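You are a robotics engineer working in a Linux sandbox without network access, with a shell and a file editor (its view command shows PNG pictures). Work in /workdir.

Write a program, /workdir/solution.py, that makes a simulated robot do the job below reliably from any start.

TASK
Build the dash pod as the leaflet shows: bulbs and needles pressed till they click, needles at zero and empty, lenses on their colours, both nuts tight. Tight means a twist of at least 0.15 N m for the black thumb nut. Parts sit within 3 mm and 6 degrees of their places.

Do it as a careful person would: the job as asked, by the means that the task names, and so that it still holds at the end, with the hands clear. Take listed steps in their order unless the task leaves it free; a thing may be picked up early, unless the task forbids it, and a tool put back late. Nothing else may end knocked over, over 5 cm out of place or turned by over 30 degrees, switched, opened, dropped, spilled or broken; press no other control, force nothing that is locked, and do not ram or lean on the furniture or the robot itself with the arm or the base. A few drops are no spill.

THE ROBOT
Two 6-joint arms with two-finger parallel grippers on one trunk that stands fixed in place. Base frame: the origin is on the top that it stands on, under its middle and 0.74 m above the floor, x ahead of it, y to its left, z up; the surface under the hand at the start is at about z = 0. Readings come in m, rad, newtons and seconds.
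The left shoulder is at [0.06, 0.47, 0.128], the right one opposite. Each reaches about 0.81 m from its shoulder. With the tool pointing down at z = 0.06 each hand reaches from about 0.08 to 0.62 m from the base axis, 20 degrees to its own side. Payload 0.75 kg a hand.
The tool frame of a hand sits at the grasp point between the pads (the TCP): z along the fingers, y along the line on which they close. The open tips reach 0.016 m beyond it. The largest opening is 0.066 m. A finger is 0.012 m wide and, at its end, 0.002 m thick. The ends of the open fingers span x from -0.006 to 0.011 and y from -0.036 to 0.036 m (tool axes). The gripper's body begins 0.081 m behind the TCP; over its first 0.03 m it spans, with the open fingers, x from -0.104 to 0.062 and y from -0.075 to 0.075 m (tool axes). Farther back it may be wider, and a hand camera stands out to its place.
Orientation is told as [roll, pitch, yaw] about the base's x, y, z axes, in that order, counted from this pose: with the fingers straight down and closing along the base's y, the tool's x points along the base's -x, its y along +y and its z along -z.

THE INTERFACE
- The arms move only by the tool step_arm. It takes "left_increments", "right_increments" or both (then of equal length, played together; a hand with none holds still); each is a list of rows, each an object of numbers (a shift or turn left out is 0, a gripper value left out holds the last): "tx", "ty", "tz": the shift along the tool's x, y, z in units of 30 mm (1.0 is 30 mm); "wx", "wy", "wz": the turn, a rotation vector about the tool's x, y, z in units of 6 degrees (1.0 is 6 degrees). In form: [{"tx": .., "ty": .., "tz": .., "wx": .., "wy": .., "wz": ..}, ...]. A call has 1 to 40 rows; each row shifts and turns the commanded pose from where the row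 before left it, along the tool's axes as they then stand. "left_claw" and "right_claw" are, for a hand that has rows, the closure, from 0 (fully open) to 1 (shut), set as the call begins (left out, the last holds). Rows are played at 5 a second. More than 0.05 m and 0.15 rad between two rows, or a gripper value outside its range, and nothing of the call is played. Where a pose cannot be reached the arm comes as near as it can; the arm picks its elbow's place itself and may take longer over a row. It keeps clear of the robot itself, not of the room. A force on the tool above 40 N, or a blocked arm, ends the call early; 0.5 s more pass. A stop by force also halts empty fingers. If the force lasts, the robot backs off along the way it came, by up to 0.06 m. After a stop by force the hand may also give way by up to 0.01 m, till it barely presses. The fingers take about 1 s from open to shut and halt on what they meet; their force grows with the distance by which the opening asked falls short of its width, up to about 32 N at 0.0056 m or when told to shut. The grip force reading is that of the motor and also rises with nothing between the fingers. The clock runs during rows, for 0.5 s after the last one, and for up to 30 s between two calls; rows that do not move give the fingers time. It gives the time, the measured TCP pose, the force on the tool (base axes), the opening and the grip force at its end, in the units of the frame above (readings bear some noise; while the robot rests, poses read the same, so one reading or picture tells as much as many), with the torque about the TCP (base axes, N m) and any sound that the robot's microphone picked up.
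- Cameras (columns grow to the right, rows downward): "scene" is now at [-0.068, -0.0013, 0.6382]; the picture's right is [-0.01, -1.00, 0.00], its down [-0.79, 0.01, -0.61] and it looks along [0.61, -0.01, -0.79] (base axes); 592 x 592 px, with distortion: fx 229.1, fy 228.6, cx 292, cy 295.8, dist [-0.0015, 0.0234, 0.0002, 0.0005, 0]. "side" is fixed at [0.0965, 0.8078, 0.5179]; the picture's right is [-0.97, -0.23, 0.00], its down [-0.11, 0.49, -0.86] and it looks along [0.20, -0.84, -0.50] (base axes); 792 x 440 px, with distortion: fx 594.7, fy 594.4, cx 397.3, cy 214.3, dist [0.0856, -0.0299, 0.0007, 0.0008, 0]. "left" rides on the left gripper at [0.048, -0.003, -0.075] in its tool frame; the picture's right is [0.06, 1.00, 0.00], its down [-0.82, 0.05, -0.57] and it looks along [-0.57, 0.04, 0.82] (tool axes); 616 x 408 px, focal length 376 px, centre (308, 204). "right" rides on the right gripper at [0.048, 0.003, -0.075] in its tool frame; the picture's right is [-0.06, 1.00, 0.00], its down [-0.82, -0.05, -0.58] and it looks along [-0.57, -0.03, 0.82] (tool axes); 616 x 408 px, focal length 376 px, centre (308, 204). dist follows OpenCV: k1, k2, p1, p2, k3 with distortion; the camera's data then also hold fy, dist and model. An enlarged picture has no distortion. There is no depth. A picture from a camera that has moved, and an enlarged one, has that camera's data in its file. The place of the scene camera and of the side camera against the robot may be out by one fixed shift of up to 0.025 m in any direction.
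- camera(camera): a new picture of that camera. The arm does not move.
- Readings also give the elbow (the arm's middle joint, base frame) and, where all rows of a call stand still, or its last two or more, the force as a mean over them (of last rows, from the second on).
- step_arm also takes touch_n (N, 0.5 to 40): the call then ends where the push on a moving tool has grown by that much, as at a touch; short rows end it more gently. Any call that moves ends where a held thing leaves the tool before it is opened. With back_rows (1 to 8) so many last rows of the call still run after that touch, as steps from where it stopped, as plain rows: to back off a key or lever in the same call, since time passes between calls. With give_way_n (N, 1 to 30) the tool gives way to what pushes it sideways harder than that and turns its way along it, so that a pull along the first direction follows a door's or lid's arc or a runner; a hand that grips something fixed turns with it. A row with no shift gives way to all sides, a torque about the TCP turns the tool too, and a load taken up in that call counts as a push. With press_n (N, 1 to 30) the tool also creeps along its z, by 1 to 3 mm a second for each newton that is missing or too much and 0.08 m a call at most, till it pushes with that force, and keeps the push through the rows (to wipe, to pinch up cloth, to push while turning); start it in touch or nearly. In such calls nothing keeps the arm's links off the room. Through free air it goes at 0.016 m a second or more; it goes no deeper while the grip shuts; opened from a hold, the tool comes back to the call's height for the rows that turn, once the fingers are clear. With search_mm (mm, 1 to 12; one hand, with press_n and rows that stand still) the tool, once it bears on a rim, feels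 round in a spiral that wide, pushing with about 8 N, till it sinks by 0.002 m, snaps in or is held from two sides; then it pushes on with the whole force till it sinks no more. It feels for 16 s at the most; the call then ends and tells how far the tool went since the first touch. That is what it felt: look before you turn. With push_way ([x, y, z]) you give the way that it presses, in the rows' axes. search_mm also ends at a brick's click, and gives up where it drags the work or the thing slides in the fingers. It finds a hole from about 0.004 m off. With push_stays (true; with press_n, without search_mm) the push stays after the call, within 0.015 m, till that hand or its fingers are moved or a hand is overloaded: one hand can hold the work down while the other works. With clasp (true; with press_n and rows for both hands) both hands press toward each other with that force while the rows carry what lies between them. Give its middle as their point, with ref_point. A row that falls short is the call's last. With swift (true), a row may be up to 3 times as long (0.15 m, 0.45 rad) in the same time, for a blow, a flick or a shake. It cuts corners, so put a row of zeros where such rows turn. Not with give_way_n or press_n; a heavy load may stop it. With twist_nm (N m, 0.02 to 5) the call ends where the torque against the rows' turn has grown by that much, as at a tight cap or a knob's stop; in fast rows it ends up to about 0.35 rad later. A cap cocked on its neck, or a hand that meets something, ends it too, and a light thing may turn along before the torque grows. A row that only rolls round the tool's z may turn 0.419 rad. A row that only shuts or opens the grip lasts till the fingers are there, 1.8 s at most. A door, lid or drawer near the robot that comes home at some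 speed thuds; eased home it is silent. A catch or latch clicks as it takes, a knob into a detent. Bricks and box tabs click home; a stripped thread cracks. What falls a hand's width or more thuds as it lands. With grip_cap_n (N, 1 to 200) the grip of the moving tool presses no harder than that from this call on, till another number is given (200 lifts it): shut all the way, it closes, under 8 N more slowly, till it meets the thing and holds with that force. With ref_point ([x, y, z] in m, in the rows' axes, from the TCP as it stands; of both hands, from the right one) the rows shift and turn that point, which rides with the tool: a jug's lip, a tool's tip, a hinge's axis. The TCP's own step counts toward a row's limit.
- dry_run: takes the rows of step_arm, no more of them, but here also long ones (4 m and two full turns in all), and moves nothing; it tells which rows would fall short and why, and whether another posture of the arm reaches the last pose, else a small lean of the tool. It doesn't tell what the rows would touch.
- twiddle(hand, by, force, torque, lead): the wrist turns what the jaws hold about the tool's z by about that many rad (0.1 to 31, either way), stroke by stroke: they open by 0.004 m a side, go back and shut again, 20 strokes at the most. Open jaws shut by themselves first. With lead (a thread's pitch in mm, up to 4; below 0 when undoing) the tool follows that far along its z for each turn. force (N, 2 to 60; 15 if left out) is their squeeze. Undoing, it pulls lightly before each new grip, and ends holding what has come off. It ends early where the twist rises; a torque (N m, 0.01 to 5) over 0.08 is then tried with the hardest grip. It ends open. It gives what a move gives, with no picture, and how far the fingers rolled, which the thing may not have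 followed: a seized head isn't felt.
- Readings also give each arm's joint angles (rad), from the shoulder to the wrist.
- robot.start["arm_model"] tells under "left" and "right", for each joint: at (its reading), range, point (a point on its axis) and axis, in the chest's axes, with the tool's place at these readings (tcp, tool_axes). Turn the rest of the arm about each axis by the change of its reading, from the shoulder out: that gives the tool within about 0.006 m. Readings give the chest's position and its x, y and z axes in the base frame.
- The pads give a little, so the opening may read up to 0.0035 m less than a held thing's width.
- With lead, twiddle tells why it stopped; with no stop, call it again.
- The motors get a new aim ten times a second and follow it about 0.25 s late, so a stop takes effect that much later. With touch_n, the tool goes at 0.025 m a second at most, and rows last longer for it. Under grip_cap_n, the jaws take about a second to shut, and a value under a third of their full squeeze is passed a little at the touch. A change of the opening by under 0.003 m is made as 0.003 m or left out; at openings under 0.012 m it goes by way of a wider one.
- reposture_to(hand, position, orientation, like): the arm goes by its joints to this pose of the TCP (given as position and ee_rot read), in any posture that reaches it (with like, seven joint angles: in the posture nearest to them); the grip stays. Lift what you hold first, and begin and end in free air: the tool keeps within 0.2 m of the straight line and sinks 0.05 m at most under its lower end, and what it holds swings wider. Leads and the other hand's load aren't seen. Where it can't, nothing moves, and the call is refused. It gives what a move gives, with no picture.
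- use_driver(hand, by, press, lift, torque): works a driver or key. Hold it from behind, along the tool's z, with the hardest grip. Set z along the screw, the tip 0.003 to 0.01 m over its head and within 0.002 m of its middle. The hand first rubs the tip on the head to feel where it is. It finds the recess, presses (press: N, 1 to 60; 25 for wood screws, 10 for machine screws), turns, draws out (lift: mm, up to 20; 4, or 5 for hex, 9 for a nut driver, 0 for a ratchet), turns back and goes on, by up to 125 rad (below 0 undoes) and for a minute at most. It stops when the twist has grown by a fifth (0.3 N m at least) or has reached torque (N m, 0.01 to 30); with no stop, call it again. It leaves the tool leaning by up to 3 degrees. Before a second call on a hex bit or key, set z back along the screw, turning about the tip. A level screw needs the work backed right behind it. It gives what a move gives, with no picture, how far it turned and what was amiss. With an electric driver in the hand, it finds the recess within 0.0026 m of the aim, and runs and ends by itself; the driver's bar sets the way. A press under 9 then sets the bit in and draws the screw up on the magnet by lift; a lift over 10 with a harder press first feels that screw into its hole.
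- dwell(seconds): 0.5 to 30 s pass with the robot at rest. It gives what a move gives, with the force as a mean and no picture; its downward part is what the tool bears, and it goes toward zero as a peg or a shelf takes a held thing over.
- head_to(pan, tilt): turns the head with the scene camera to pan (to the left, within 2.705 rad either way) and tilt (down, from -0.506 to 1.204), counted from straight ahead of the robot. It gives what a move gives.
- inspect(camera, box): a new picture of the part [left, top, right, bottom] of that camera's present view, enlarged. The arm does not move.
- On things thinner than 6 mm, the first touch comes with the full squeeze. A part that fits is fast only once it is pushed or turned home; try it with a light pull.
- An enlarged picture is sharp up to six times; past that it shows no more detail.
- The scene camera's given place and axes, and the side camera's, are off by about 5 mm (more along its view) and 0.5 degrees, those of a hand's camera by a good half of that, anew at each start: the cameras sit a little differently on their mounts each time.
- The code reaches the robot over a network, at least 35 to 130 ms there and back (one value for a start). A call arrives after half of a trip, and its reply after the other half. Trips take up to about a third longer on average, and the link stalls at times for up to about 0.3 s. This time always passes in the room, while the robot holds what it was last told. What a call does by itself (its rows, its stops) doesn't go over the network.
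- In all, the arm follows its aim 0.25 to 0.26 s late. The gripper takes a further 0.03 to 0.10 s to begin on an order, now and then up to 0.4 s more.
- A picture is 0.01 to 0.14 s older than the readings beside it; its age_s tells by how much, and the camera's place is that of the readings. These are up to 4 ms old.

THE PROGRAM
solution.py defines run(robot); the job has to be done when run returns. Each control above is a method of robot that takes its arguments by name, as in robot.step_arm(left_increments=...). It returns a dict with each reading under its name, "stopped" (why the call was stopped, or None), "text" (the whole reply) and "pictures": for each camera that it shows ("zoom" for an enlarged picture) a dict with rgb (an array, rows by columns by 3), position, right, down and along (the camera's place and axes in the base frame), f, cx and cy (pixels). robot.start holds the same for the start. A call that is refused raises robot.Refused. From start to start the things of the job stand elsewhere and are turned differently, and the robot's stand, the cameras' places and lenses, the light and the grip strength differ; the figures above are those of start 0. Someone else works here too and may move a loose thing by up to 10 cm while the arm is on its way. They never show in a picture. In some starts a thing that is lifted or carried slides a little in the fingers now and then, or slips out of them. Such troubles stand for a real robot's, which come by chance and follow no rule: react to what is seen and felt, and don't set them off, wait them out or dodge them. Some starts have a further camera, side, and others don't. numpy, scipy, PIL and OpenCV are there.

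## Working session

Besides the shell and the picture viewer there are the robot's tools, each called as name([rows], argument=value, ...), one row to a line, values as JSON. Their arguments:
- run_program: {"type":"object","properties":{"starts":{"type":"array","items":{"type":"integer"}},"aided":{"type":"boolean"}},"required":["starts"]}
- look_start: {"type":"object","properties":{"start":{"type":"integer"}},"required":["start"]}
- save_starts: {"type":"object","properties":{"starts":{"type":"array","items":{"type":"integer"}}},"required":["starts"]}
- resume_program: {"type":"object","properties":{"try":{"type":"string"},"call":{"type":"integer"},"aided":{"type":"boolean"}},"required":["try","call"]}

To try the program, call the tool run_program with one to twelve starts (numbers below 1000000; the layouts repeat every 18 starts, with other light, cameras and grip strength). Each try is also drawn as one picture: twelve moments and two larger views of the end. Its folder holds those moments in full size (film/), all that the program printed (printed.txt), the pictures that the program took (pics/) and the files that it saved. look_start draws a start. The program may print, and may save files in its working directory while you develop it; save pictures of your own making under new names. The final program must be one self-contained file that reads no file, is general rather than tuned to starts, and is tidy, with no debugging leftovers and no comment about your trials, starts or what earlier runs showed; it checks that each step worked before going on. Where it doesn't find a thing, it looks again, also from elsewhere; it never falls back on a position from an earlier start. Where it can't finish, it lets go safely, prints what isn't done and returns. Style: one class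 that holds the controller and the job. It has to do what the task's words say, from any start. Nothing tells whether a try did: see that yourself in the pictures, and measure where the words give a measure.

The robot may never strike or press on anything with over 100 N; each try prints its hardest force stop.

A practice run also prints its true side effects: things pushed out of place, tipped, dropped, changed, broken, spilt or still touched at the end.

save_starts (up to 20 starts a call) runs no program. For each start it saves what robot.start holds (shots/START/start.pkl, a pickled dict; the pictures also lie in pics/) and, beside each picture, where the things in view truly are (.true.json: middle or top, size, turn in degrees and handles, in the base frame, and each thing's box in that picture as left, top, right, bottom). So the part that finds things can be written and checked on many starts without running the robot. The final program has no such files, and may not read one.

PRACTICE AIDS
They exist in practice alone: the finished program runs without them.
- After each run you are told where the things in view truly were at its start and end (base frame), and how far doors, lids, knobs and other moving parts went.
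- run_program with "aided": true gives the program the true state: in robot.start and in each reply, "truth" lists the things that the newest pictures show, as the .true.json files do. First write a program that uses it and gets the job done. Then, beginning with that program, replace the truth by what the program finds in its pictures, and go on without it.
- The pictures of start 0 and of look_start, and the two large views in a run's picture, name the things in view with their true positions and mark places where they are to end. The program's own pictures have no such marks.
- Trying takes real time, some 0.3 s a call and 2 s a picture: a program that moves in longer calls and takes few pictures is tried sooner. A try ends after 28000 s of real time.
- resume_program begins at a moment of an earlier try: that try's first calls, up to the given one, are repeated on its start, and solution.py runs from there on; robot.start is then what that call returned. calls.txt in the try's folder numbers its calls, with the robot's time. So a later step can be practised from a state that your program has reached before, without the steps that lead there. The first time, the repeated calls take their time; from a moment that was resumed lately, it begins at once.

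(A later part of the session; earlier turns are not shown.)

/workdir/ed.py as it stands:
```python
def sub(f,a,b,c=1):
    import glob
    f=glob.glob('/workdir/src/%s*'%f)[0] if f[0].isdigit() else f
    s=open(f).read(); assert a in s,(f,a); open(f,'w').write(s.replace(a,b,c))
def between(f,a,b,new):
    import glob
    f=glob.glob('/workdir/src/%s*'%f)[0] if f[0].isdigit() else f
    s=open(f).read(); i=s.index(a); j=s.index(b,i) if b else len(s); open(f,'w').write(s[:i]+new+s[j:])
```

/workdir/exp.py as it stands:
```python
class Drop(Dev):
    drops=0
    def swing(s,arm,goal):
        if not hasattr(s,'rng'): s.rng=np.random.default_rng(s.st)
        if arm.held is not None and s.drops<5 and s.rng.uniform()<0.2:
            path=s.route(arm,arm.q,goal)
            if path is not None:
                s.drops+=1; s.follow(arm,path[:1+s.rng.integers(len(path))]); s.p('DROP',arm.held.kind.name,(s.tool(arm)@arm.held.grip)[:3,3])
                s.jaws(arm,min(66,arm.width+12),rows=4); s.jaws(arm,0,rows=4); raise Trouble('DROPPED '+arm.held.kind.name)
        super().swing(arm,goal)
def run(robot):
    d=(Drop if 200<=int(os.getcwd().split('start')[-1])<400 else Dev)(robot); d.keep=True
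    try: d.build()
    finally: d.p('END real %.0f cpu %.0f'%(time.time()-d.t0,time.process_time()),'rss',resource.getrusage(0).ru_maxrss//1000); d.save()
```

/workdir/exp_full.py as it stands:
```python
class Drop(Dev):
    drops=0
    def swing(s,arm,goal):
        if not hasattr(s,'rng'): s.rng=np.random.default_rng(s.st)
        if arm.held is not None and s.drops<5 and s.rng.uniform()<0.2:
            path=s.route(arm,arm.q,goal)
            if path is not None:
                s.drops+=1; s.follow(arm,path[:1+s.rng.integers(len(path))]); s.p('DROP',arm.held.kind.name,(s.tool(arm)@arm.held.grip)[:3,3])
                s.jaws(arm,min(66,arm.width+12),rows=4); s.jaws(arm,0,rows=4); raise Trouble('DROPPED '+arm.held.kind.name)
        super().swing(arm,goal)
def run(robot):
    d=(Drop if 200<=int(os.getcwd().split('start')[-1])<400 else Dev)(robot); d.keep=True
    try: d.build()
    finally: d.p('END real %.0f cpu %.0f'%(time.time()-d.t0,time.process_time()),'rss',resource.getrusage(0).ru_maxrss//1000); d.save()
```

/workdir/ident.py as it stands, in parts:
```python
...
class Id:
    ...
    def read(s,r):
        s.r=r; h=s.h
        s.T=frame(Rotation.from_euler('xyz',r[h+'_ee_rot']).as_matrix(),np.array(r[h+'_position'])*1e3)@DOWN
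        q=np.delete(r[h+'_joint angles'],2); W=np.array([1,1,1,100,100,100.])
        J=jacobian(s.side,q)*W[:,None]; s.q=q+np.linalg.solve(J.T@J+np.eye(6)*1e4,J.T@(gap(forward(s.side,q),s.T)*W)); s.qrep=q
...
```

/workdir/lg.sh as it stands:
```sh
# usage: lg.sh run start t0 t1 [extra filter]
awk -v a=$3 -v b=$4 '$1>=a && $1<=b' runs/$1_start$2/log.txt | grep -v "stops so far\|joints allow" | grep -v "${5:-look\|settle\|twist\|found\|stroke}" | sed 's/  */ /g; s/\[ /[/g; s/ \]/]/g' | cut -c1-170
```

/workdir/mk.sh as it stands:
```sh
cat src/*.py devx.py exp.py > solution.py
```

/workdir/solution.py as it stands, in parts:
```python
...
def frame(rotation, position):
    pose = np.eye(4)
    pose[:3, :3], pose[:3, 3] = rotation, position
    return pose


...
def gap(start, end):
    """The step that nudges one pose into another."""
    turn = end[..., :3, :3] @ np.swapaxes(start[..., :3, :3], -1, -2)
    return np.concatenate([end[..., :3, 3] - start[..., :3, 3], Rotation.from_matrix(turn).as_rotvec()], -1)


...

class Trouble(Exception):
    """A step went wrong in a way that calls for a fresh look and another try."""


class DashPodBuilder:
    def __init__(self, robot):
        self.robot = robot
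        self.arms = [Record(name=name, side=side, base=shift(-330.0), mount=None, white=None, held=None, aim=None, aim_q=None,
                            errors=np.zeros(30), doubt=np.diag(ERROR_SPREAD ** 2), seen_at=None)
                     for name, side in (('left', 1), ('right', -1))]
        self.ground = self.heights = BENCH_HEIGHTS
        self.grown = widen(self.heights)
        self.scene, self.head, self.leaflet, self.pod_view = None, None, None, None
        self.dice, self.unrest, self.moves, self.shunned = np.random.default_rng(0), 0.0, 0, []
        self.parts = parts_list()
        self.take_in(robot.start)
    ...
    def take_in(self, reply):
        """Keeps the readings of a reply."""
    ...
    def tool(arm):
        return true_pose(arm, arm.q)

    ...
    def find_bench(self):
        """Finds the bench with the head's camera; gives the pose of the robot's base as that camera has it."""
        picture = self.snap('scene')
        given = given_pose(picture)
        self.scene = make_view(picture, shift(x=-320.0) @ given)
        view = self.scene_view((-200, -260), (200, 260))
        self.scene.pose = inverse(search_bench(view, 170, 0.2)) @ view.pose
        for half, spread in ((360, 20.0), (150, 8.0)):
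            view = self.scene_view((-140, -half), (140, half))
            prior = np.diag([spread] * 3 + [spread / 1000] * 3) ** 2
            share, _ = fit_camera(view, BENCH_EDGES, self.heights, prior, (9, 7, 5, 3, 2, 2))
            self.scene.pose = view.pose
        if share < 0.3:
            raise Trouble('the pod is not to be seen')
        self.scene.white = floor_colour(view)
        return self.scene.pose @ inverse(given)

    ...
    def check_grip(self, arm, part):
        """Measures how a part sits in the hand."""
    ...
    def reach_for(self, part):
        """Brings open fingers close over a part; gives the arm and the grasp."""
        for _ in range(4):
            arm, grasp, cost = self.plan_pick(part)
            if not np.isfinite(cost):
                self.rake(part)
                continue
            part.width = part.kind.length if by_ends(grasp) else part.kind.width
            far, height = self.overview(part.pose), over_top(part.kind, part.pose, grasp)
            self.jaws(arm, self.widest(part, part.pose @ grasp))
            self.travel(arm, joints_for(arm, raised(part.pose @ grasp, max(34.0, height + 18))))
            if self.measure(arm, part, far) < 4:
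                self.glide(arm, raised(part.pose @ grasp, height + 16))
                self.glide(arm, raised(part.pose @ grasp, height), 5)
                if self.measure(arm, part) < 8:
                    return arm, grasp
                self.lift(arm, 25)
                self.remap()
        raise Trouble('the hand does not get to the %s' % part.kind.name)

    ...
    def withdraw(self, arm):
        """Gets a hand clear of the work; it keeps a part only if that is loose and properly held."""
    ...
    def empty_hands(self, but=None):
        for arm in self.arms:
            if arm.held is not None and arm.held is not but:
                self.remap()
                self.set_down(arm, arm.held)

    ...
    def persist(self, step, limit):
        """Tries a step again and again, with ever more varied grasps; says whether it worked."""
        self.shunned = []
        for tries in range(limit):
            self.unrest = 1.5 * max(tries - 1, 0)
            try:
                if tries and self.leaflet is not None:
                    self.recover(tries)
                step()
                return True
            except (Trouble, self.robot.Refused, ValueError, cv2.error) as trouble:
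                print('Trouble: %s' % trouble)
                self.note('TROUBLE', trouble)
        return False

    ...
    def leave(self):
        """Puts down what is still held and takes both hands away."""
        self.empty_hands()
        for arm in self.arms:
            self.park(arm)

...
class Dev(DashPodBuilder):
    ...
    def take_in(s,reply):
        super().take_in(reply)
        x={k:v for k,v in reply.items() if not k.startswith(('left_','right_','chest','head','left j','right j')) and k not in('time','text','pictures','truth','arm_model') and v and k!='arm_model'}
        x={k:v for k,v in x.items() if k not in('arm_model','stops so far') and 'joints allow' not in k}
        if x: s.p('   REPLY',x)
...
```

```bash
cd /workdir; grep -o "passed its limit at [0-9]* N" runs/0[34]*/printed.txt | sed 's/runs.//; s/.printed.txt.passed its limit at//' | tr '\n' ';'; echo; grep -h "seat #[0-9]* \(long\|short\) needle" runs/04[4-7]*/log.txt | grep -v BAD | sed 's/.*yaw [-0-9]*\///' | sort -n | uniq -c | tr '\n' ';'; echo; grep -h "sunk" runs/04[5-7]*/log.txt | awk '{printf "%.0f\n",$3}' | sort -n | uniq -c | tr '\n' ';'; echo; for d in runs/047_*; do grep "twist\|seat #.* nut" $d/log.txt | grep -B2 "seat" | grep twist | awk '{printf "%s/%s ",$3,$4}'; echo; done; ls runs/047_start126; head -c 600 runs/047_start126/printed.txt
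```

```text
031_start57 56 N;032_start85 40 N;042_start91 40 N;044_start91 40 N;047_start126 40 N;
      1 -93.0;      6 -91.0;     57 -90.0;      2 -89.0;      1 -87.0;
      1 -2;      1 -0;      1 0;     54 1;      3 2;
0.27/0.23 0.31/0.27 0.27/0.23 0.33/0.29 
0.29/0.25 0.39/0.35 0.24/0.19 0.30/0.25 
0.23/0.20 0.25/0.22 0.18/0.15 0.29/0.26 
0.13/0.10 0.29/0.26 0.08/0.06 0.28/0.26 
0.25/0.21 0.28/0.24 0.26/0.22 0.35/0.31 
0.11/0.08 0.35/0.32 0.23/0.19 0.29/0.25 
0.26/0.22 0.25/0.21 0.27/0.23 0.29/0.25 
0.23/0.20 0.26/0.23 0.28/0.25 0.22/0.19 
0.24/0.21 0.27/0.24 0.13/0.09 0.32/0.28 
0.28/0.24 0.39/0.35 0.23/0.20 0.28/0.25 
0.26/0.22 0.33/0.29 0.22/0.19 0.23/0.20 
0.12/0.08 0.38/0.34 0.25/0.22 0.34/0.31 
calls.txt
film
film.png
log.pkl
log.txt
ov
pano.pkl
pics
printed.txt
solution.py
Trouble: the bulb does not go into its seat
Trouble: the right arm was stopped: stopped in row 25 (right hand): the force on the tool passed its limit at 40 N (the readings are from after the stop); the commanded pose is now the measured one
The dash pod is built.
```

```bash
cd /workdir; cat > t.py <<'EOF'
from ed import *
import glob
sub('70',"""        for _ in range(4):
            self.check_grip(arm, part)
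            miss = gap(self.tool(arm) @ part.grip, seat)
""","""        hub = part.grip[:3, 3]
        for _ in range(4):
            self.check_grip(arm, part)
            part.grip = frame(part.grip[:3, :3], hub)
            miss = gap(self.tool(arm) @ part.grip, seat)
""")
sub('80','''takes both hands away."""
        self.empty_hands()''','''takes both hands away."""
        for arm in self.arms:
            self.withdraw(arm)
        self.empty_hands()''')
sub('50',"""        if share < 0.3:
            raise""","""        if share < 0.3:
            if self.head is None:
                self.take_in(self.robot.head_to(pan=self.dice.uniform(-0.2, 0.2), tilt=self.dice.uniform(0.85, 1.05)))
            raise""")
sub('50','''class Trouble(Exception):
    """A step went wrong in a way that calls for a fresh look and another try."""


class DashPodBuilder:
''','''class DashPodBuilder:
    """The controller and the job. A step that goes wrong raises RuntimeError, which leads to a fresh look and another try."""

''')
for f in glob.glob('src/*.py'):
    s=open(f).read().replace('raise Trouble(','raise RuntimeError(').replace('except (Trouble, self.robot.Refused, ValueError, cv2.error)','except (RuntimeError, ValueError, cv2.error, self.robot.Refused)'); open(f,'w').write(s)
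sub('exp.py','raise Trouble(','raise RuntimeError(')
sub('exp.py','def run(robot):','''class Head(Dev):
    first=True
    def find_bench(s):
        global fit_camera
        if not s.first: return super().find_bench()
        s.first=False; F=fit_camera; fit_camera=lambda *a:(0.,None)
        try: return super().find_bench()
        finally: fit_camera=F
def run(robot):''')
sub('exp.py',"<400 else Dev)","<400 else Head if os.getcwd().endswith('start136') else Dev)")
EOF
python t.py; cp exp.py exp_full.py; sh mk.sh; python -c "import solution"; grep -n "Trouble" solution.py; awk 'length>140' src/*.py | wc -l; awk '{print length}' src/*.py | sort -n | tail -3; sh lg.sh 047 129 0 3000 "look\|settle\|twist\|found\|slide" | grep -B3 -A6 "TROUBLE the right" | cut -c1-140
```

```text
2179:                print('Trouble: %s' % trouble)
1
137
139
142
1251 closed [1.41 -1.5 1.84 0.06 -0.09 -0.07] w 5.6 F [-2.68 -1.47 2.61]
1253 grip #147 cover s0.58 l0.62 c0.78 [364, 58] moved [0.1 0.1 0.2 -0. -0.1 -0.1] at [97.4 -343.1 35.7] err [-0.9 -0. 0.5] tilt 6/7 yaw 93/
1257 REPLY {'stopped': 'stopped in row 6 (right hand): the held thing left the tool; the commanded pose is now the measured one', 'stopped i
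1258 TROUBLE the right arm was stopped: stopped in row 6 (right hand): the held thing left the tool; the commanded pose is now the measured 
1267 seat #148 cover s0.22 l0.22 c-0.75 [489] moved [-0.1 -0. -0.2 0. -0.1 0.] at [-0.1 -0. 37.8] err [-95.1 279. 25.6] tilt 0/0 yaw 0/0.0 B
1267 ===== cover
1267 grasp cover right lean 0 cost 21.6 
1282 refit #152 cover s0.58 l0.44 c0.48 [531, 63] moved [0.1 -0. 0. 0.1 -0. -0.] at [105.2 -290.6 12.6] err [-0.7 -0.4 0.4] tilt 0/0 yaw 89/
1290 refit #153 cover s0.59 l0.66 c0.57 [354, 82] moved [0.1 -0.1 -0. 0. 0. -0.] at [105.2 -290.7 12.5] err [-0.6 -0.6 0.4] tilt 0/0 yaw 89/
1302 closed [0.04 0.07 -0.28 0.14 -0.2 0.02] w 5.6 F [0.16 -0.16 2.85]
```

run_program(starts=[136,137,138,139,140,141,142,143,208,209,210,211], aided=true)

```text
start 136: the program ran to its end; ended at 1795 s after 1069 calls; force stops 0; side effects: none; picture: runs/048_start136/film.png
truly, at the start (base frame, m): green lamp lens middle [0.326, 0.24, 0.027], turned -112.0 degrees; blue lamp lens middle [0.315, 0.15, 0.027], turned -90.0 degrees; red lamp lens middle [0.38, 0.332, 0.027], turned 27.0 degrees; orange lamp lens middle [0.315, 0.202, 0.027], turned -90.0 degrees; speedometer middle [0.43, 0.166, 0.027], turned 51.0 degrees; fuel gauge middle [0.508, 0.283, 0.021], turned -131.0 degrees; dash pod cover middle [0.411, -0.248, 0.034], turned -90.0 degrees; dash bulb middle [0.196, 0.322, 0.006], turned 24.0 degrees; dash bulb middle [0.271, 0.269, 0.018], turned 1.0 degrees; dash bulb middle [0.273, 0.212, 0.018], turned -23.0 degrees; dash bulb middle [0.218, 0.176, 0.018], turned 77.0 degrees; dash bulb middle [0.225, 0.125, 0.018], turned 6.0 degrees; long needle middle [0.186, -0.208, 0.005], turned 97.0 degrees; short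 needle middle [0.266, -0.195, 0.017], turned 41.0 degrees; black thumb nut middle [0.242, -0.357, 0.019], turned -1.0 degrees; black thumb nut middle [0.295, -0.33, 0.019], turned -48.0 degrees
truly, at the end (base frame, m): green lamp lens middle [0.322, 0.04, 0.041], turned -51.0 degrees; blue lamp lens middle [0.322, 0.007, 0.041], turned -23.0 degrees; red lamp lens middle [0.322, -0.027, 0.041], turned 102.0 degrees; orange lamp lens middle [0.322, -0.061, 0.041], turned 21.0 degrees; speedometer middle [0.375, 0.019, 0.041], turned -90.0 degrees; fuel gauge middle [0.381, -0.063, 0.041], turned -91.0 degrees; dash pod cover middle [0.36, -0.011, 0.06], turned -90.0 degrees; dash bulb middle [0.322, -0.027, 0.039], turned -136.0 degrees; dash bulb middle [0.322, 0.007, 0.039], turned 44.0 degrees; dash bulb middle [0.322, 0.041, 0.039], turned 163.0 degrees; dash bulb middle [0.322, -0.061, 0.039], turned -168.0 degrees; dash bulb middle [0.355, -0.027, 0.039], turned 150.0 degrees; long needle middle [0.369, 0.022, 0.055], turned -90.0 degrees; short needle middle [0.381, -0.056, 0.055], turned -90.0 degrees; black thumb nut middle [0.375, -0.106, 0.072], turned 85.0 degrees; black thumb nut middle [0.375, 0.086, 0.072], turned -9.0 degrees
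Trouble: the pod is not to be seen
Trouble: the long needle is not in the hand
The dash pod is built.

start 137: the program ran to its end; ended at 1671 s after 1004 calls; force stops 0; side effects: none; picture: runs/048_start137/film.png
truly, at the start (base frame, m): green lamp lens middle [0.32, 0.392, 0.027], turned -47.0 degrees; blue lamp lens middle [0.315, 0.25, 0.027], turned -90.0 degrees; red lamp lens middle [0.291, 0.467, 0.01], turned 0.0 degrees; orange lamp lens middle [0.357, 0.339, 0.027], turned -175.0 degrees; speedometer middle [0.381, 0.263, 0.027], turned -22.0 degrees; fuel gauge middle [0.505, 0.405, 0.021], turned -93.0 degrees; dash pod cover middle [0.411, -0.148, 0.034], turned -90.0 degrees; dash bulb middle [0.245, 0.433, 0.018], turned -37.0 degrees; dash bulb middle [0.276, 0.377, 0.018], turned -45.0 degrees; dash bulb middle [0.165, 0.35, 0.006], turned 146.0 degrees; dash bulb middle [0.273, 0.311, 0.018], turned 40.0 degrees; dash bulb middle [0.227, 0.277, 0.018], turned 23.0 degrees; long needle middle [0.216, -0.067, 0.017], turned -26.0 degrees; short needle middle [0.277, -0.147, 0.017], turned -162.0 degrees; black thumb nut middle [0.212, -0.184, 0.019], turned -150.0 degrees; black thumb nut middle [0.312, -0.233, 0.019], turned 136.0 degrees
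truly, at the end (base frame, m): green lamp lens middle [0.322, 0.141, 0.041], turned -15.0 degrees; blue lamp lens middle [0.322, 0.107, 0.041], turned 10.0 degrees; red lamp lens middle [0.323, 0.073, 0.041], turned -150.0 degrees; orange lamp lens middle [0.322, 0.039, 0.041], turned -159.0 degrees; speedometer middle [0.375, 0.119, 0.041], turned -90.0 degrees; fuel gauge middle [0.381, 0.037, 0.041], turned -90.0 degrees; dash pod cover middle [0.36, 0.089, 0.06], turned -90.0 degrees; dash bulb middle [0.355, 0.073, 0.039], turned 60.0 degrees; dash bulb middle [0.322, 0.073, 0.039], turned -165.0 degrees; dash bulb middle [0.322, 0.039, 0.039], turned 75.0 degrees; dash bulb middle [0.322, 0.141, 0.039], turned -135.0 degrees; dash bulb middle [0.322, 0.107, 0.039], turned 77.0 degrees; long needle middle [0.369, 0.122, 0.055], turned -90.0 degrees; short needle middle [0.381, 0.044, 0.055], turned -90.0 degrees; black thumb nut middle [0.375, -0.006, 0.072], turned -68.0 degrees; black thumb nut middle [0.375, 0.186, 0.072], turned 61.0 degrees
Trouble: the orange lens is not where it was
The dash pod is built.

start 138: the program ran to its end; ended at 1740 s after 1073 calls; force stops 1, the hardest at 40 N; side effects: none; picture: runs/048_start138/film.png
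truly, at the start (base frame, m): green lamp lens middle [0.287, 0.283, 0.027], turned 34.0 degrees; blue lamp lens middle [0.265, 0.15, 0.027], turned -90.0 degrees; red lamp lens middle [0.326, 0.338, 0.027], turned 118.0 degrees; orange lamp lens middle [0.253, 0.224, 0.027], turned -163.0 degrees; speedometer middle [0.345, 0.2, 0.027], turned -108.0 degrees; fuel gauge middle [0.433, 0.355, 0.022], turned 72.0 degrees; dash pod cover middle [0.347, -0.27, 0.034], turned 90.0 degrees; dash bulb middle [0.212, 0.348, 0.006], turned -177.0 degrees; dash bulb middle [0.2, 0.255, 0.025], turned -90.0 degrees; dash bulb middle [0.172, 0.192, 0.018], turned 33.0 degrees; dash bulb middle [0.2, 0.175, 0.025], turned -90.0 degrees; dash bulb middle [0.228, 0.145, 0.018], turned 75.0 degrees; long needle middle [0.14, -0.074, 0.005], turned 21.0 degrees; short needle middle [0.207, -0.147, 0.017], turned 99.0 degrees; black thumb nut middle [0.2, -0.285, 0.019], turned -90.0 degrees; black thumb nut middle [0.255, -0.305, 0.019], turned -90.0 degrees
truly, at the end (base frame, m): green lamp lens middle [0.272, 0.041, 0.041], turned 78.0 degrees; blue lamp lens middle [0.272, 0.007, 0.041], turned -38.0 degrees; red lamp lens middle [0.272, -0.028, 0.041], turned 151.0 degrees; orange lamp lens middle [0.272, -0.061, 0.041], turned -101.0 degrees; speedometer middle [0.325, 0.019, 0.041], turned -90.0 degrees; fuel gauge middle [0.331, -0.064, 0.041], turned -90.0 degrees; dash pod cover middle [0.31, -0.01, 0.06], turned -90.0 degrees; dash bulb middle [0.272, 0.007, 0.039], turned 46.0 degrees; dash bulb middle [0.305, -0.027, 0.039], turned 4.0 degrees; dash bulb middle [0.272, -0.027, 0.039], turned -169.0 degrees; long needle middle [0.319, 0.022, 0.055], turned -90.0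 degrees; short needle middle [0.331, -0.056, 0.055], turned -90.0 degrees; black thumb nut middle [0.325, -0.106, 0.072], turned -27.0 degrees; black thumb nut middle [0.325, 0.086, 0.072], turned -143.0 degrees
Trouble: the fuel gauge does not go into its seat
Trouble: the right arm was stopped: stopped in row 6 (right hand): the force on the tool passed its limit at 40 N (the readings are from after the stop); the commanded pose is now the measured one
The dash pod is built.

start 139: the program ran to its end; ended at 1865 s after 1095 calls; force stops 0; side effects: none; picture: runs/048_start139/film.png
truly, at the start (base frame, m): green lamp lens middle [0.302, 0.217, 0.027], turned -67.0 degrees; blue lamp lens middle [0.315, 0.1, 0.027], turned -90.0 degrees; red lamp lens middle [0.315, 0.256, 0.027], turned -90.0 degrees; orange lamp lens middle [0.315, 0.152, 0.027], turned -90.0 degrees; speedometer middle [0.432, 0.114, 0.027], turned -81.0 degrees; fuel gauge middle [0.384, 0.263, 0.027], turned 145.0 degrees; dash pod cover middle [0.493, -0.369, 0.031], turned 9.0 degrees; dash bulb middle [0.278, 0.261, 0.018], turned 9.0 degrees; dash bulb middle [0.25, 0.205, 0.025], turned -90.0 degrees; dash bulb middle [0.25, 0.165, 0.025], turned -90.0 degrees; dash bulb middle [0.2, 0.107, 0.009], turned 153.0 degrees; dash bulb middle [0.193, 0.086, 0.006], turned 150.0 degrees; long needle middle [0.193, -0.189, 0.005], turned -7.0 degrees; short needle middle [0.285, -0.252, 0.017], turned 112.0 degrees; black thumb nut middle [0.192, -0.326, 0.012], turned 96.0 degrees; black thumb nut middle [0.323, -0.446, 0.007], turned 3.0 degrees
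truly, at the end (base frame, m): green lamp lens middle [0.323, -0.008, 0.041], turned 97.0 degrees; blue lamp lens middle [0.322, -0.043, 0.041], turned 132.0 degrees; red lamp lens middle [0.323, -0.077, 0.041], turned 29.0 degrees; orange lamp lens middle [0.322, -0.111, 0.041], turned 2.0 degrees; speedometer middle [0.375, -0.031, 0.041], turned -91.0 degrees; fuel gauge middle [0.381, -0.113, 0.041], turned -89.0 degrees; dash pod cover middle [0.361, -0.06, 0.06], turned -90.0 degrees; dash bulb middle [0.322, -0.077, 0.039], turned 166.0 degrees; dash bulb middle [0.355, -0.077, 0.039], turned 6.0 degrees; dash bulb middle [0.322, -0.111, 0.039], turned -176.0 degrees; dash bulb middle [0.323, -0.009, 0.039], turned 180.0 degrees; dash bulb middle [0.323, -0.043, 0.039], turned -30.0 degrees; long needle middle [0.369, -0.028, 0.055], turned -91.0 degrees; short needle middle [0.381, -0.106, 0.055], turned -90.0 degrees; black thumb nut middle [0.376, 0.036, 0.072], turned -171.0 degrees; black thumb nut middle [0.375, -0.156, 0.072], turned -58.0 degrees
Trouble: the bulb sits askew in the hand
The dash pod is built.

start 140: the program ran to its end; ended at 1553 s after 935 calls; force stops 0; side effects: none; picture: runs/048_start140/film.png
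truly, at the start (base frame, m): green lamp lens middle [0.354, 0.287, 0.027], turned 98.0 degrees; blue lamp lens middle [0.315, 0.15, 0.027], turned -90.0 degrees; red lamp lens middle [0.394, 0.306, 0.027], turned -157.0 degrees; orange lamp lens middle [0.304, 0.211, 0.027], turned 138.0 degrees; speedometer middle [0.395, 0.186, 0.027], turned 20.0 degrees; fuel gauge middle [0.45, 0.295, 0.027], turned 80.0 degrees; dash pod cover middle [0.411, -0.248, 0.034], turned -90.0 degrees; dash bulb middle [0.217, 0.36, 0.006], turned 65.0 degrees; dash bulb middle [0.25, 0.255, 0.025], turned -90.0 degrees; dash bulb middle [0.25, 0.215, 0.025], turned -90.0 degrees; dash bulb middle [0.25, 0.175, 0.025], turned -90.0 degrees; dash bulb middle [0.217, 0.091, 0.018], turned -2.0 degrees; long needle middle [0.249, -0.174, 0.017], turned -90.0 degrees; short needle middle [0.278, -0.217, 0.017], turned 131.0 degrees; black thumb nut middle [0.214, -0.283, 0.019], turned -83.0 degrees; black thumb nut middle [0.326, -0.35, 0.019], turned -153.0 degrees
truly, at the end (base frame, m): green lamp lens middle [0.323, 0.041, 0.041], turned 154.0 degrees; blue lamp lens middle [0.323, 0.007, 0.041], turned 102.0 degrees; red lamp lens middle [0.323, -0.027, 0.041], turned -111.0 degrees; orange lamp lens middle [0.322, -0.061, 0.041], turned -29.0 degrees; speedometer middle [0.376, 0.019, 0.041], turned -90.0 degrees; fuel gauge middle [0.381, -0.063, 0.041], turned -90.0 degrees; dash pod cover middle [0.361, -0.01, 0.06], turned -90.0 degrees; dash bulb middle [0.323, 0.041, 0.039], turned 173.0 degrees; dash bulb middle [0.322, -0.061, 0.039], turned 38.0 degrees; dash bulb middle [0.356, -0.027, 0.039], turned 62.0 degrees; dash bulb middle [0.323, -0.027, 0.039], turned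 -176.0 degrees; dash bulb middle [0.323, 0.007, 0.039], turned 180.0 degrees; long needle middle [0.37, 0.022, 0.055], turned -90.0 degrees; short needle middle [0.381, -0.056, 0.055], turned -90.0 degrees; black thumb nut middle [0.375, -0.106, 0.072], turned 132.0 degrees; black thumb nut middle [0.376, 0.086, 0.072], turned 146.0 degrees
The dash pod is built.

start 141: the program ran to its end; ended at 1598 s after 966 calls; force stops 0; side effects: none; picture: runs/048_start141/film.png
truly, at the start (base frame, m): green lamp lens middle [0.357, 0.332, 0.027], turned -41.0 degrees; blue lamp lens middle [0.265, 0.2, 0.027], turned -90.0 degrees; red lamp lens middle [0.317, 0.356, 0.027], turned 179.0 degrees; orange lamp lens middle [0.265, 0.252, 0.027], turned -90.0 degrees; speedometer middle [0.36, 0.233, 0.027], turned -90.0 degrees; fuel gauge middle [0.428, 0.404, 0.022], turned -79.0 degrees; dash pod cover middle [0.361, -0.198, 0.034], turned -90.0 degrees; dash bulb middle [0.211, 0.368, 0.018], turned 57.0 degrees; dash bulb middle [0.2, 0.305, 0.025], turned -90.0 degrees; dash bulb middle [0.2, 0.265, 0.025], turned -90.0 degrees; dash bulb middle [0.175, 0.228, 0.018], turned 74.0 degrees; dash bulb middle [0.192, 0.139, 0.018], turned -77.0 degrees; long needle middle [0.206, -0.109, 0.017], turned 22.0 degrees; short needle middle [0.205, -0.181, 0.017], turned -90.0 degrees; black thumb nut middle [0.167, -0.256, 0.019], turned -29.0 degrees; black thumb nut middle [0.255, -0.218, 0.019], turned 32.0 degrees
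truly, at the end (base frame, m): green lamp lens middle [0.273, 0.091, 0.041], turned -46.0 degrees; blue lamp lens middle [0.273, 0.057, 0.041], turned -57.0 degrees; red lamp lens middle [0.273, 0.023, 0.041], turned 165.0 degrees; orange lamp lens middle [0.273, -0.011, 0.041], turned 41.0 degrees; speedometer middle [0.327, 0.068, 0.041], turned -90.0 degrees; fuel gauge middle [0.332, -0.014, 0.041], turned -91.0 degrees; dash pod cover middle [0.311, 0.04, 0.06], turned -91.0 degrees; dash bulb middle [0.274, 0.091, 0.039], turned -1.0 degrees; dash bulb middle [0.306, 0.023, 0.039], turned 60.0 degrees; dash bulb middle [0.272, -0.011, 0.039], turned 85.0 degrees; dash bulb middle [0.273, 0.057, 0.039], turned 9.0 degrees; dash bulb middle [0.273, 0.023, 0.039], turned -165.0 degrees; long needle middle [0.321, 0.071, 0.055], turned -90.0 degrees; short needle middle [0.332, -0.006, 0.055], turned -92.0 degrees; black thumb nut middle [0.325, -0.057, 0.072], turned -158.0 degrees; black thumb nut middle [0.327, 0.135, 0.072], turned 177.0 degrees
Trouble: the nut is not where it was
The dash pod is built.

start 142: the program ran to its end; ended at 1628 s after 979 calls; force stops 0; side effects: none; picture: runs/048_start142/film.png
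truly, at the start (base frame, m): green lamp lens middle [0.294, 0.193, 0.027], turned -132.0 degrees; blue lamp lens middle [0.303, 0.116, 0.027], turned 20.0 degrees; red lamp lens middle [0.349, 0.289, 0.027], turned 32.0 degrees; orange lamp lens middle [0.315, 0.152, 0.027], turned -90.0 degrees; speedometer middle [0.41, 0.133, 0.027], turned -90.0 degrees; fuel gauge middle [0.37, 0.234, 0.027], turned 163.0 degrees; dash pod cover middle [0.411, -0.298, 0.034], turned -90.0 degrees; dash bulb middle [0.236, 0.309, 0.006], turned 82.0 degrees; dash bulb middle [0.25, 0.205, 0.025], turned -90.0 degrees; dash bulb middle [0.226, 0.134, 0.018], turned -42.0 degrees; dash bulb middle [0.25, 0.125, 0.025], turned -90.0 degrees; dash bulb middle [0.25, 0.085, 0.025], turned -90.0 degrees; long needle middle [0.249, -0.21, 0.017], turned 60.0 degrees; short needle middle [0.244, -0.296, 0.017], turned -140.0 degrees; black thumb nut middle [0.241, -0.38, 0.019], turned 34.0 degrees; black thumb nut middle [0.319, -0.403, 0.019], turned 50.0 degrees
truly, at the end (base frame, m): green lamp lens middle [0.322, -0.009, 0.041], turned 101.0 degrees; blue lamp lens middle [0.322, -0.043, 0.041], turned -76.0 degrees; red lamp lens middle [0.322, -0.076, 0.041], turned 177.0 degrees; orange lamp lens middle [0.322, -0.111, 0.041], turned 18.0 degrees; speedometer middle [0.375, -0.031, 0.041], turned -90.0 degrees; fuel gauge middle [0.381, -0.113, 0.041], turned -90.0 degrees; dash pod cover middle [0.36, -0.06, 0.06], turned -90.0 degrees; dash bulb middle [0.322, -0.043, 0.039], turned -165.0 degrees; dash bulb middle [0.322, -0.077, 0.039], turned -152.0 degrees; dash bulb middle [0.322, -0.009, 0.039], turned 135.0 degrees; dash bulb middle [0.355, -0.077, 0.039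], turned 14.0 degrees; dash bulb middle [0.322, -0.111, 0.039], turned -135.0 degrees; long needle middle [0.369, -0.028, 0.055], turned -91.0 degrees; short needle middle [0.381, -0.106, 0.055], turned -90.0 degrees; black thumb nut middle [0.375, -0.156, 0.072], turned -87.0 degrees; black thumb nut middle [0.376, 0.036, 0.072], turned -111.0 degrees
Trouble: the left arm was stopped: stopped in row 3 (left hand): the force on the tool changed by as much as was asked; the commanded pose now lies on the row's line, as far along as the tool got
The dash pod is built.

start 143: the program ran to its end; ended at 1462 s after 905 calls; force stops 0; side effects: none; picture: runs/048_start143/film.png
truly, at the start (base frame, m): green lamp lens middle [0.266, 0.253, 0.027], turned -165.0 degrees; blue lamp lens middle [0.191, 0.138, 0.027], turned 32.0 degrees; red lamp lens middle [0.222, 0.36, 0.015], turned -60.0 degrees; orange lamp lens middle [0.215, 0.202, 0.027], turned -90.0 degrees; speedometer middle [0.351, 0.212, 0.027], turned 176.0 degrees; fuel gauge middle [0.409, 0.335, 0.021], turned 73.0 degrees; dash pod cover middle [0.311, -0.248, 0.034], turned -90.0 degrees; dash bulb middle [0.16, 0.372, 0.006], turned 175.0 degrees; dash bulb middle [0.078, 0.306, 0.006], turned -133.0 degrees; dash bulb middle [0.092, 0.157, 0.006], turned -167.0 degrees; dash bulb middle [0.15, 0.175, 0.025], turned -90.0 degrees; dash bulb middle [0.113, 0.114, 0.018], turned 61.0 degrees; long needle middle [0.137, -0.166, 0.017], turned 85.0 degrees; short needle middle [0.174, -0.23, 0.017], turned 81.0 degrees; black thumb nut middle [0.124, -0.274, 0.019], turned -154.0 degrees; black thumb nut middle [0.229, -0.303, 0.019], turned -92.0 degrees
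truly, at the end (base frame, m): green lamp lens middle [0.223, 0.041, 0.041], turned 6.0 degrees; blue lamp lens middle [0.223, 0.007, 0.041], turned -103.0 degrees; red lamp lens middle [0.223, -0.027, 0.041], turned 107.0 degrees; orange lamp lens middle [0.223, -0.061, 0.041], turned 169.0 degrees; speedometer middle [0.276, 0.019, 0.041], turned -90.0 degrees; fuel gauge middle [0.282, -0.063, 0.041], turned -91.0 degrees; dash pod cover middle [0.261, -0.011, 0.06], turned -90.0 degrees; dash bulb middle [0.256, -0.027, 0.039], turned -165.0 degrees; dash bulb middle [0.223, 0.007, 0.039], turned 60.0 degrees; dash bulb middle [0.223, 0.041, 0.039], turned -120.0 degrees; dash bulb middle [0.222, -0.061, 0.039], turned 80.0 degrees; dash bulb middle [0.223, -0.027, 0.039], turned -165.0 degrees; long needle middle [0.27, 0.021, 0.055], turned -90.0 degrees; short needle middle [0.282, -0.056, 0.055], turned -91.0 degrees; black thumb nut middle [0.275, -0.106, 0.072], turned -44.0 degrees; black thumb nut middle [0.276, 0.086, 0.072], turned -37.0 degrees
The dash pod is built.

start 208: the program ran to its end; ended at 1766 s after 1107 calls; force stops 0; side effects: none; picture: runs/048_start208/film.png
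truly, at the start (base frame, m): green lamp lens middle [0.326, 0.24, 0.027], turned -112.0 degrees; blue lamp lens middle [0.315, 0.15, 0.027], turned -90.0 degrees; red lamp lens middle [0.38, 0.332, 0.027], turned 27.0 degrees; orange lamp lens middle [0.315, 0.202, 0.027], turned -90.0 degrees; speedometer middle [0.43, 0.166, 0.027], turned 51.0 degrees; fuel gauge middle [0.508, 0.283, 0.021], turned -131.0 degrees; dash pod cover middle [0.411, -0.248, 0.034], turned -90.0 degrees; dash bulb middle [0.196, 0.322, 0.006], turned 24.0 degrees; dash bulb middle [0.272, 0.269, 0.018], turned 1.0 degrees; dash bulb middle [0.273, 0.211, 0.018], turned -23.0 degrees; dash bulb middle [0.218, 0.176, 0.018], turned 77.0 degrees; dash bulb middle [0.225, 0.125, 0.018], turned 6.0 degrees; long needle middle [0.186, -0.208, 0.005], turned 97.0 degrees; short needle middle [0.266, -0.195, 0.017], turned 41.0 degrees; black thumb nut middle [0.242, -0.357, 0.019], turned -1.0 degrees; black thumb nut middle [0.295, -0.33, 0.019], turned -48.0 degrees
truly, at the end (base frame, m): green lamp lens middle [0.323, 0.041, 0.041], turned -58.0 degrees; blue lamp lens middle [0.323, 0.007, 0.041], turned 115.0 degrees; red lamp lens middle [0.323, -0.027, 0.041], turned 110.0 degrees; orange lamp lens middle [0.323, -0.061, 0.041], turned -158.0 degrees; speedometer middle [0.376, 0.02, 0.041], turned -90.0 degrees; fuel gauge middle [0.382, -0.062, 0.041], turned -90.0 degrees; dash pod cover middle [0.411, -0.248, 0.034], turned -90.0 degrees; dash bulb middle [0.323, -0.027, 0.039], turned -165.0 degrees; dash bulb middle [0.323, 0.007, 0.039], turned -168.0 degrees; dash bulb middle [0.323, 0.041, 0.039], turned 164.0 degrees; dash bulb middle [0.323, -0.061, 0.039], turned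 -166.0 degrees; dash bulb middle [0.356, -0.027, 0.039], turned -90.0 degrees; long needle middle [0.342, -0.023, 0.031], turned 108.0 degrees; short needle middle [0.382, -0.055, 0.055], turned -94.0 degrees; black thumb nut middle [0.242, -0.357, 0.019], turned -1.0 degrees; black thumb nut middle [0.295, -0.33, 0.019], turned -48.0 degrees
Trouble: something is in the way of the right hand
Trouble: DROPPED red lens
Trouble: DROPPED blue lens
Trouble: DROPPED short needle
Trouble: DROPPED short needle
Trouble: the long needle sits askew in the hand
Trouble: DROPPED long needle
Trouble: no finger can get at the long needle
Trouble: no finger can get at the long needle
Trouble: no finger can get at the long needle
Trouble: no finger can get at the long needle
Trouble: the long needle is not where it was
Trouble: no finger can get at the long needle
Trouble: no finger can get at the long needle
Trouble: no finger can get at the long needle
Trouble: no finger can get at the long needle
Trouble: no finger can get at the long needle
Not done: long needle, cover, nut, nut

start 209: the program ran to its end; ended at 2293 s after 1360 calls; force stops 0; side effects: none; picture: runs/048_start209/film.png
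truly, at the start (base frame, m): green lamp lens middle [0.32, 0.392, 0.027], turned -47.0 degrees; blue lamp lens middle [0.315, 0.25, 0.027], turned -90.0 degrees; red lamp lens middle [0.291, 0.467, 0.01], turned 0.0 degrees; orange lamp lens middle [0.357, 0.339, 0.027], turned -175.0 degrees; speedometer middle [0.381, 0.263, 0.027], turned -22.0 degrees; fuel gauge middle [0.505, 0.405, 0.021], turned -93.0 degrees; dash pod cover middle [0.411, -0.148, 0.034], turned -90.0 degrees; dash bulb middle [0.245, 0.433, 0.018], turned -37.0 degrees; dash bulb middle [0.276, 0.377, 0.018], turned -45.0 degrees; dash bulb middle [0.165, 0.35, 0.006], turned 146.0 degrees; dash bulb middle [0.273, 0.311, 0.018], turned 40.0 degrees; dash bulb middle [0.227, 0.277, 0.018], turned 23.0 degrees; long needle middle [0.216, -0.067, 0.017], turned -26.0 degrees; short needle middle [0.277, -0.147, 0.017], turned -162.0 degrees; black thumb nut middle [0.212, -0.184, 0.019], turned -150.0 degrees; black thumb nut middle [0.312, -0.233, 0.019], turned 136.0 degrees
truly, at the end (base frame, m): green lamp lens middle [0.321, 0.141, 0.041], turned -157.0 degrees; blue lamp lens middle [0.322, 0.107, 0.041], turned -26.0 degrees; red lamp lens middle [0.322, 0.073, 0.041], turned -150.0 degrees; orange lamp lens middle [0.322, 0.039, 0.041], turned -29.0 degrees; speedometer middle [0.374, 0.12, 0.041], turned -90.0 degrees; fuel gauge middle [0.381, 0.037, 0.041], turned -90.0 degrees; dash pod cover middle [0.36, 0.09, 0.06], turned -90.0 degrees; dash bulb middle [0.355, 0.073, 0.039], turned 63.0 degrees; dash bulb middle [0.322, 0.073, 0.039], turned 74.0 degrees; dash bulb middle [0.322, 0.039, 0.039], turned -134.0 degrees; dash bulb middle [0.321, 0.141, 0.039], turned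 90.0 degrees; dash bulb middle [0.321, 0.107, 0.039], turned 150.0 degrees; long needle middle [0.368, 0.122, 0.055], turned -90.0 degrees; short needle middle [0.381, 0.045, 0.055], turned -90.0 degrees; black thumb nut middle [0.375, -0.006, 0.072], turned -47.0 degrees; black thumb nut middle [0.374, 0.186, 0.072], turned -22.0 degrees
Trouble: DROPPED bulb
Trouble: DROPPED bulb
Trouble: DROPPED orange lens
Trouble: DROPPED fuel gauge
Trouble: DROPPED fuel gauge
Trouble: the fuel gauge is not where it was
Trouble: the fuel gauge is not where it was
Trouble: the fuel gauge is not where it was
Trouble: the fuel gauge is not where it was
Trouble: the nut is not where it was
The dash pod is built.

start 210: the program ran to its end; ended at 1371 s after 869 calls; force stops 0; side effects: none; picture: runs/048_start210/film.png
truly, at the start (base frame, m): green lamp lens middle [0.287, 0.283, 0.027], turned 34.0 degrees; blue lamp lens middle [0.265, 0.15, 0.027], turned -90.0 degrees; red lamp lens middle [0.326, 0.338, 0.027], turned 119.0 degrees; orange lamp lens middle [0.253, 0.224, 0.027], turned -162.0 degrees; speedometer middle [0.345, 0.2, 0.027], turned -108.0 degrees; fuel gauge middle [0.433, 0.355, 0.022], turned 72.0 degrees; dash pod cover middle [0.347, -0.27, 0.034], turned 90.0 degrees; dash bulb middle [0.212, 0.348, 0.006], turned -177.0 degrees; dash bulb middle [0.2, 0.255, 0.025], turned -90.0 degrees; dash bulb middle [0.172, 0.192, 0.018], turned 33.0 degrees; dash bulb middle [0.2, 0.175, 0.025], turned -90.0 degrees; dash bulb middle [0.228, 0.145, 0.018], turned 75.0 degrees; long needle middle [0.14, -0.073, 0.005], turned 21.0 degrees; short needle middle [0.207, -0.147, 0.017], turned 99.0 degrees; black thumb nut middle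 [0.2, -0.285, 0.019], turned -90.0 degrees; black thumb nut middle [0.255, -0.305, 0.019], turned -90.0 degrees
truly, at the end (base frame, m): green lamp lens middle [0.273, 0.041, 0.041], turned -123.0 degrees; blue lamp lens middle [0.274, 0.008, 0.041], turned -42.0 degrees; red lamp lens middle [0.274, -0.026, 0.041], turned -175.0 degrees; orange lamp lens middle [0.273, -0.06, 0.041], turned -21.0 degrees; speedometer middle [0.326, 0.019, 0.041], turned -91.0 degrees; fuel gauge middle [0.333, -0.062, 0.041], turned -92.0 degrees; dash pod cover middle [0.347, -0.27, 0.034], turned 90.0 degrees; dash bulb middle [0.307, -0.027, 0.039], turned -173.0 degrees; dash bulb middle [0.274, 0.007, 0.039], turned 11.0 degrees; dash bulb middle [0.274, -0.061, 0.039], turned 78.0 degrees; dash bulb middle [0.274, -0.027, 0.039], turned -165.0 degrees; long needle middle [0.14, -0.073, 0.005], turned 21.0 degrees; short needle middle [0.316, -0.081, 0.031], turned -162.0 degrees; black thumb nut middle [0.2, -0.285, 0.019], turned -90.0 degrees; black thumb nut middle [0.255, -0.305, 0.019], turned -90.0 degrees
Trouble: DROPPED bulb
Trouble: DROPPED short needle
Trouble: the right arm was stopped: stopped in row 8 (right hand): the force on the tool changed by as much as was asked; the commanded pose now lies on the row's line, as far along as the tool got
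Trouble: no finger can get at the short needle
Trouble: no finger can get at the short needle
Trouble: the right arm was stopped: stopped in row 8 (right hand): the force on the tool changed by as much as was asked; the commanded pose now lies on the row's line, as far along as the tool got
Trouble: no finger can get at the short needle
Trouble: no finger can get at the short needle
Trouble: no finger can get at the short needle
Trouble: no finger can get at the short needle
Trouble: no finger can get at the short needle
Trouble: no finger can get at the short needle
Trouble: no finger can get at the short needle
Not done: short needle, long needle, cover, nut, nut

start 211: the program ran to its end; ended at 2508 s after 1438 calls; force stops 0; side effects: none; picture: runs/048_start211/film.png
truly, at the start (base frame, m): green lamp lens middle [0.302, 0.217, 0.027], turned -67.0 degrees; blue lamp lens middle [0.315, 0.1, 0.027], turned -90.0 degrees; red lamp lens middle [0.315, 0.256, 0.027], turned -90.0 degrees; orange lamp lens middle [0.315, 0.152, 0.027], turned -90.0 degrees; speedometer middle [0.432, 0.114, 0.027], turned -81.0 degrees; fuel gauge middle [0.384, 0.263, 0.027], turned 145.0 degrees; dash pod cover middle [0.493, -0.369, 0.031], turned 9.0 degrees; dash bulb middle [0.278, 0.261, 0.018], turned 9.0 degrees; dash bulb middle [0.25, 0.205, 0.025], turned -90.0 degrees; dash bulb middle [0.25, 0.165, 0.025], turned -90.0 degrees; dash bulb middle [0.2, 0.107, 0.009], turned 153.0 degrees; dash bulb middle [0.193, 0.086, 0.006], turned 150.0 degrees; long needle middle [0.193, -0.189, 0.005], turned -7.0 degrees; short needle middle [0.285, -0.252, 0.017], turned 112.0 degrees; black thumb nut middle [0.192, -0.326, 0.012], turned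 96.0 degrees; black thumb nut middle [0.323, -0.446, 0.007], turned 3.0 degrees
truly, at the end (base frame, m): green lamp lens middle [0.323, -0.009, 0.041], turned 27.0 degrees; blue lamp lens middle [0.322, -0.043, 0.041], turned -163.0 degrees; red lamp lens middle [0.323, -0.077, 0.041], turned 90.0 degrees; orange lamp lens middle [0.323, -0.112, 0.041], turned 7.0 degrees; speedometer middle [0.376, -0.031, 0.041], turned -90.0 degrees; fuel gauge middle [0.381, -0.114, 0.041], turned -90.0 degrees; dash pod cover middle [0.36, -0.061, 0.06], turned -90.0 degrees; dash bulb middle [0.323, -0.077, 0.039], turned 166.0 degrees; dash bulb middle [0.356, -0.077, 0.039], turned 4.0 degrees; dash bulb middle [0.322, -0.111, 0.039], turned 18.0 degrees; dash bulb middle [0.323, -0.009, 0.039], turned -105.0 degrees; dash bulb middle [0.323, -0.043, 0.039], turned 75.0 degrees; long needle middle [0.37, -0.029, 0.055], turned -91.0 degrees; short needle middle [0.381, -0.106, 0.055], turned -90.0 degrees; black thumb nut middle [0.376, 0.036, 0.072], turned -158.0 degrees; black thumb nut middle [0.375, -0.156, 0.072], turned 111.0 degrees
Trouble: the bulb has not gone into its seat
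Trouble: DROPPED bulb
Trouble: DROPPED bulb
Trouble: the bulb sits askew in the hand
Trouble: DROPPED bulb
Trouble: DROPPED red lens
Trouble: DROPPED fuel gauge
Trouble: the right arm was stopped: stopped in row 6 (right hand): the held thing left the tool; the commanded pose is now the measured one
The dash pod is built.
```

```bash
cd /workdir && ls && cat mkfinal.py && cat mk.sh && wc src/*.py && cat ev.sh lg.sh
```

```text
an.py
cal.py
devbase.py
devx.py
ed.py
ev.sh
exp.py
exp_full.py
exp_nut.py
fd.py
fingfit.py
fn.py
fn1.py
fn2.py
fn3.py
fn4.py
fn5.py
fn6.py
ft.py
ftfit.py
grid.py
ident.py
kin.py
kinerr.py
kinerr2.py
kinerr3.py
lagfit.py
lagfit2.py
lay.py
lg.sh
m1.py
mk.sh
mkfinal.py
mont.py
pano
pf1.py
pf2.py
pfit.py
pics
plot.py
pn.py
podfit.py
podfit2.py
podfit3.py
runs
shots
solution.py
src
start0
t.py
t2.py
t3.py
t4.py
t5.py
t6.py
t7.py
t8.py
t9.py
tmp
vt.py
vv.py
import glob,re
s=''
for f in sorted(glob.glob('/workdir/src/*.py')):
    t=open(f).read().strip('\n')
    s+=('' if not s else '\n\n' if t.startswith('    ') else '\n\n\n')+t
s=s.replace("    def note(self, *a): pass\n\n","")
s='\n'.join(l for l in s.split('\n') if not l.strip().startswith('self.note('))
s+='\n\n\ndef run(robot):\n    DashPodBuilder(robot).build()\n'
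open('/workdir/solution.py','w').write(s)
cat src/*.py devx.py exp.py > solution.py
   132    697   4947 src/10_geom.py
    60    445   2828 src/11_arm.py
   127    842   6038 src/20_bench.py
   142   1013   7860 src/30_view.py
    76    414   3260 src/35_room.py
    92    696   4736 src/36_grasp.py
   203   1465  12288 src/37_parts.py
   332   2448  18662 src/38_find.py
   445   2897  24832 src/50_ctrl.py
   116    907   7441 src/60_plan.py
   307   1897  16325 src/70_hand.py
    85    456   4252 src/75_nut.py
    94    400   3889 src/80_job.py
  2211  14577 117358 total
for d in runs/$1_start*; do echo "== $d: $(grep -c DONE $d/log.txt) done, $(tail -1 $d/log.txt) | $(tail -1 $d/printed.txt)"; grep "TROUBLE" $d/log.txt | cut -c1-150 | head -${2:-8}; done
# usage: lg.sh run start t0 t1 [extra filter]
awk -v a=$3 -v b=$4 '$1>=a && $1<=b' runs/$1_start$2/log.txt | grep -v "stops so far\|joints allow" | grep -v "${5:-look\|settle\|twist\|found\|stroke}" | sed 's/  */ /g; s/\[ /[/g; s/ \]/]/g' | cut -c1-170
```

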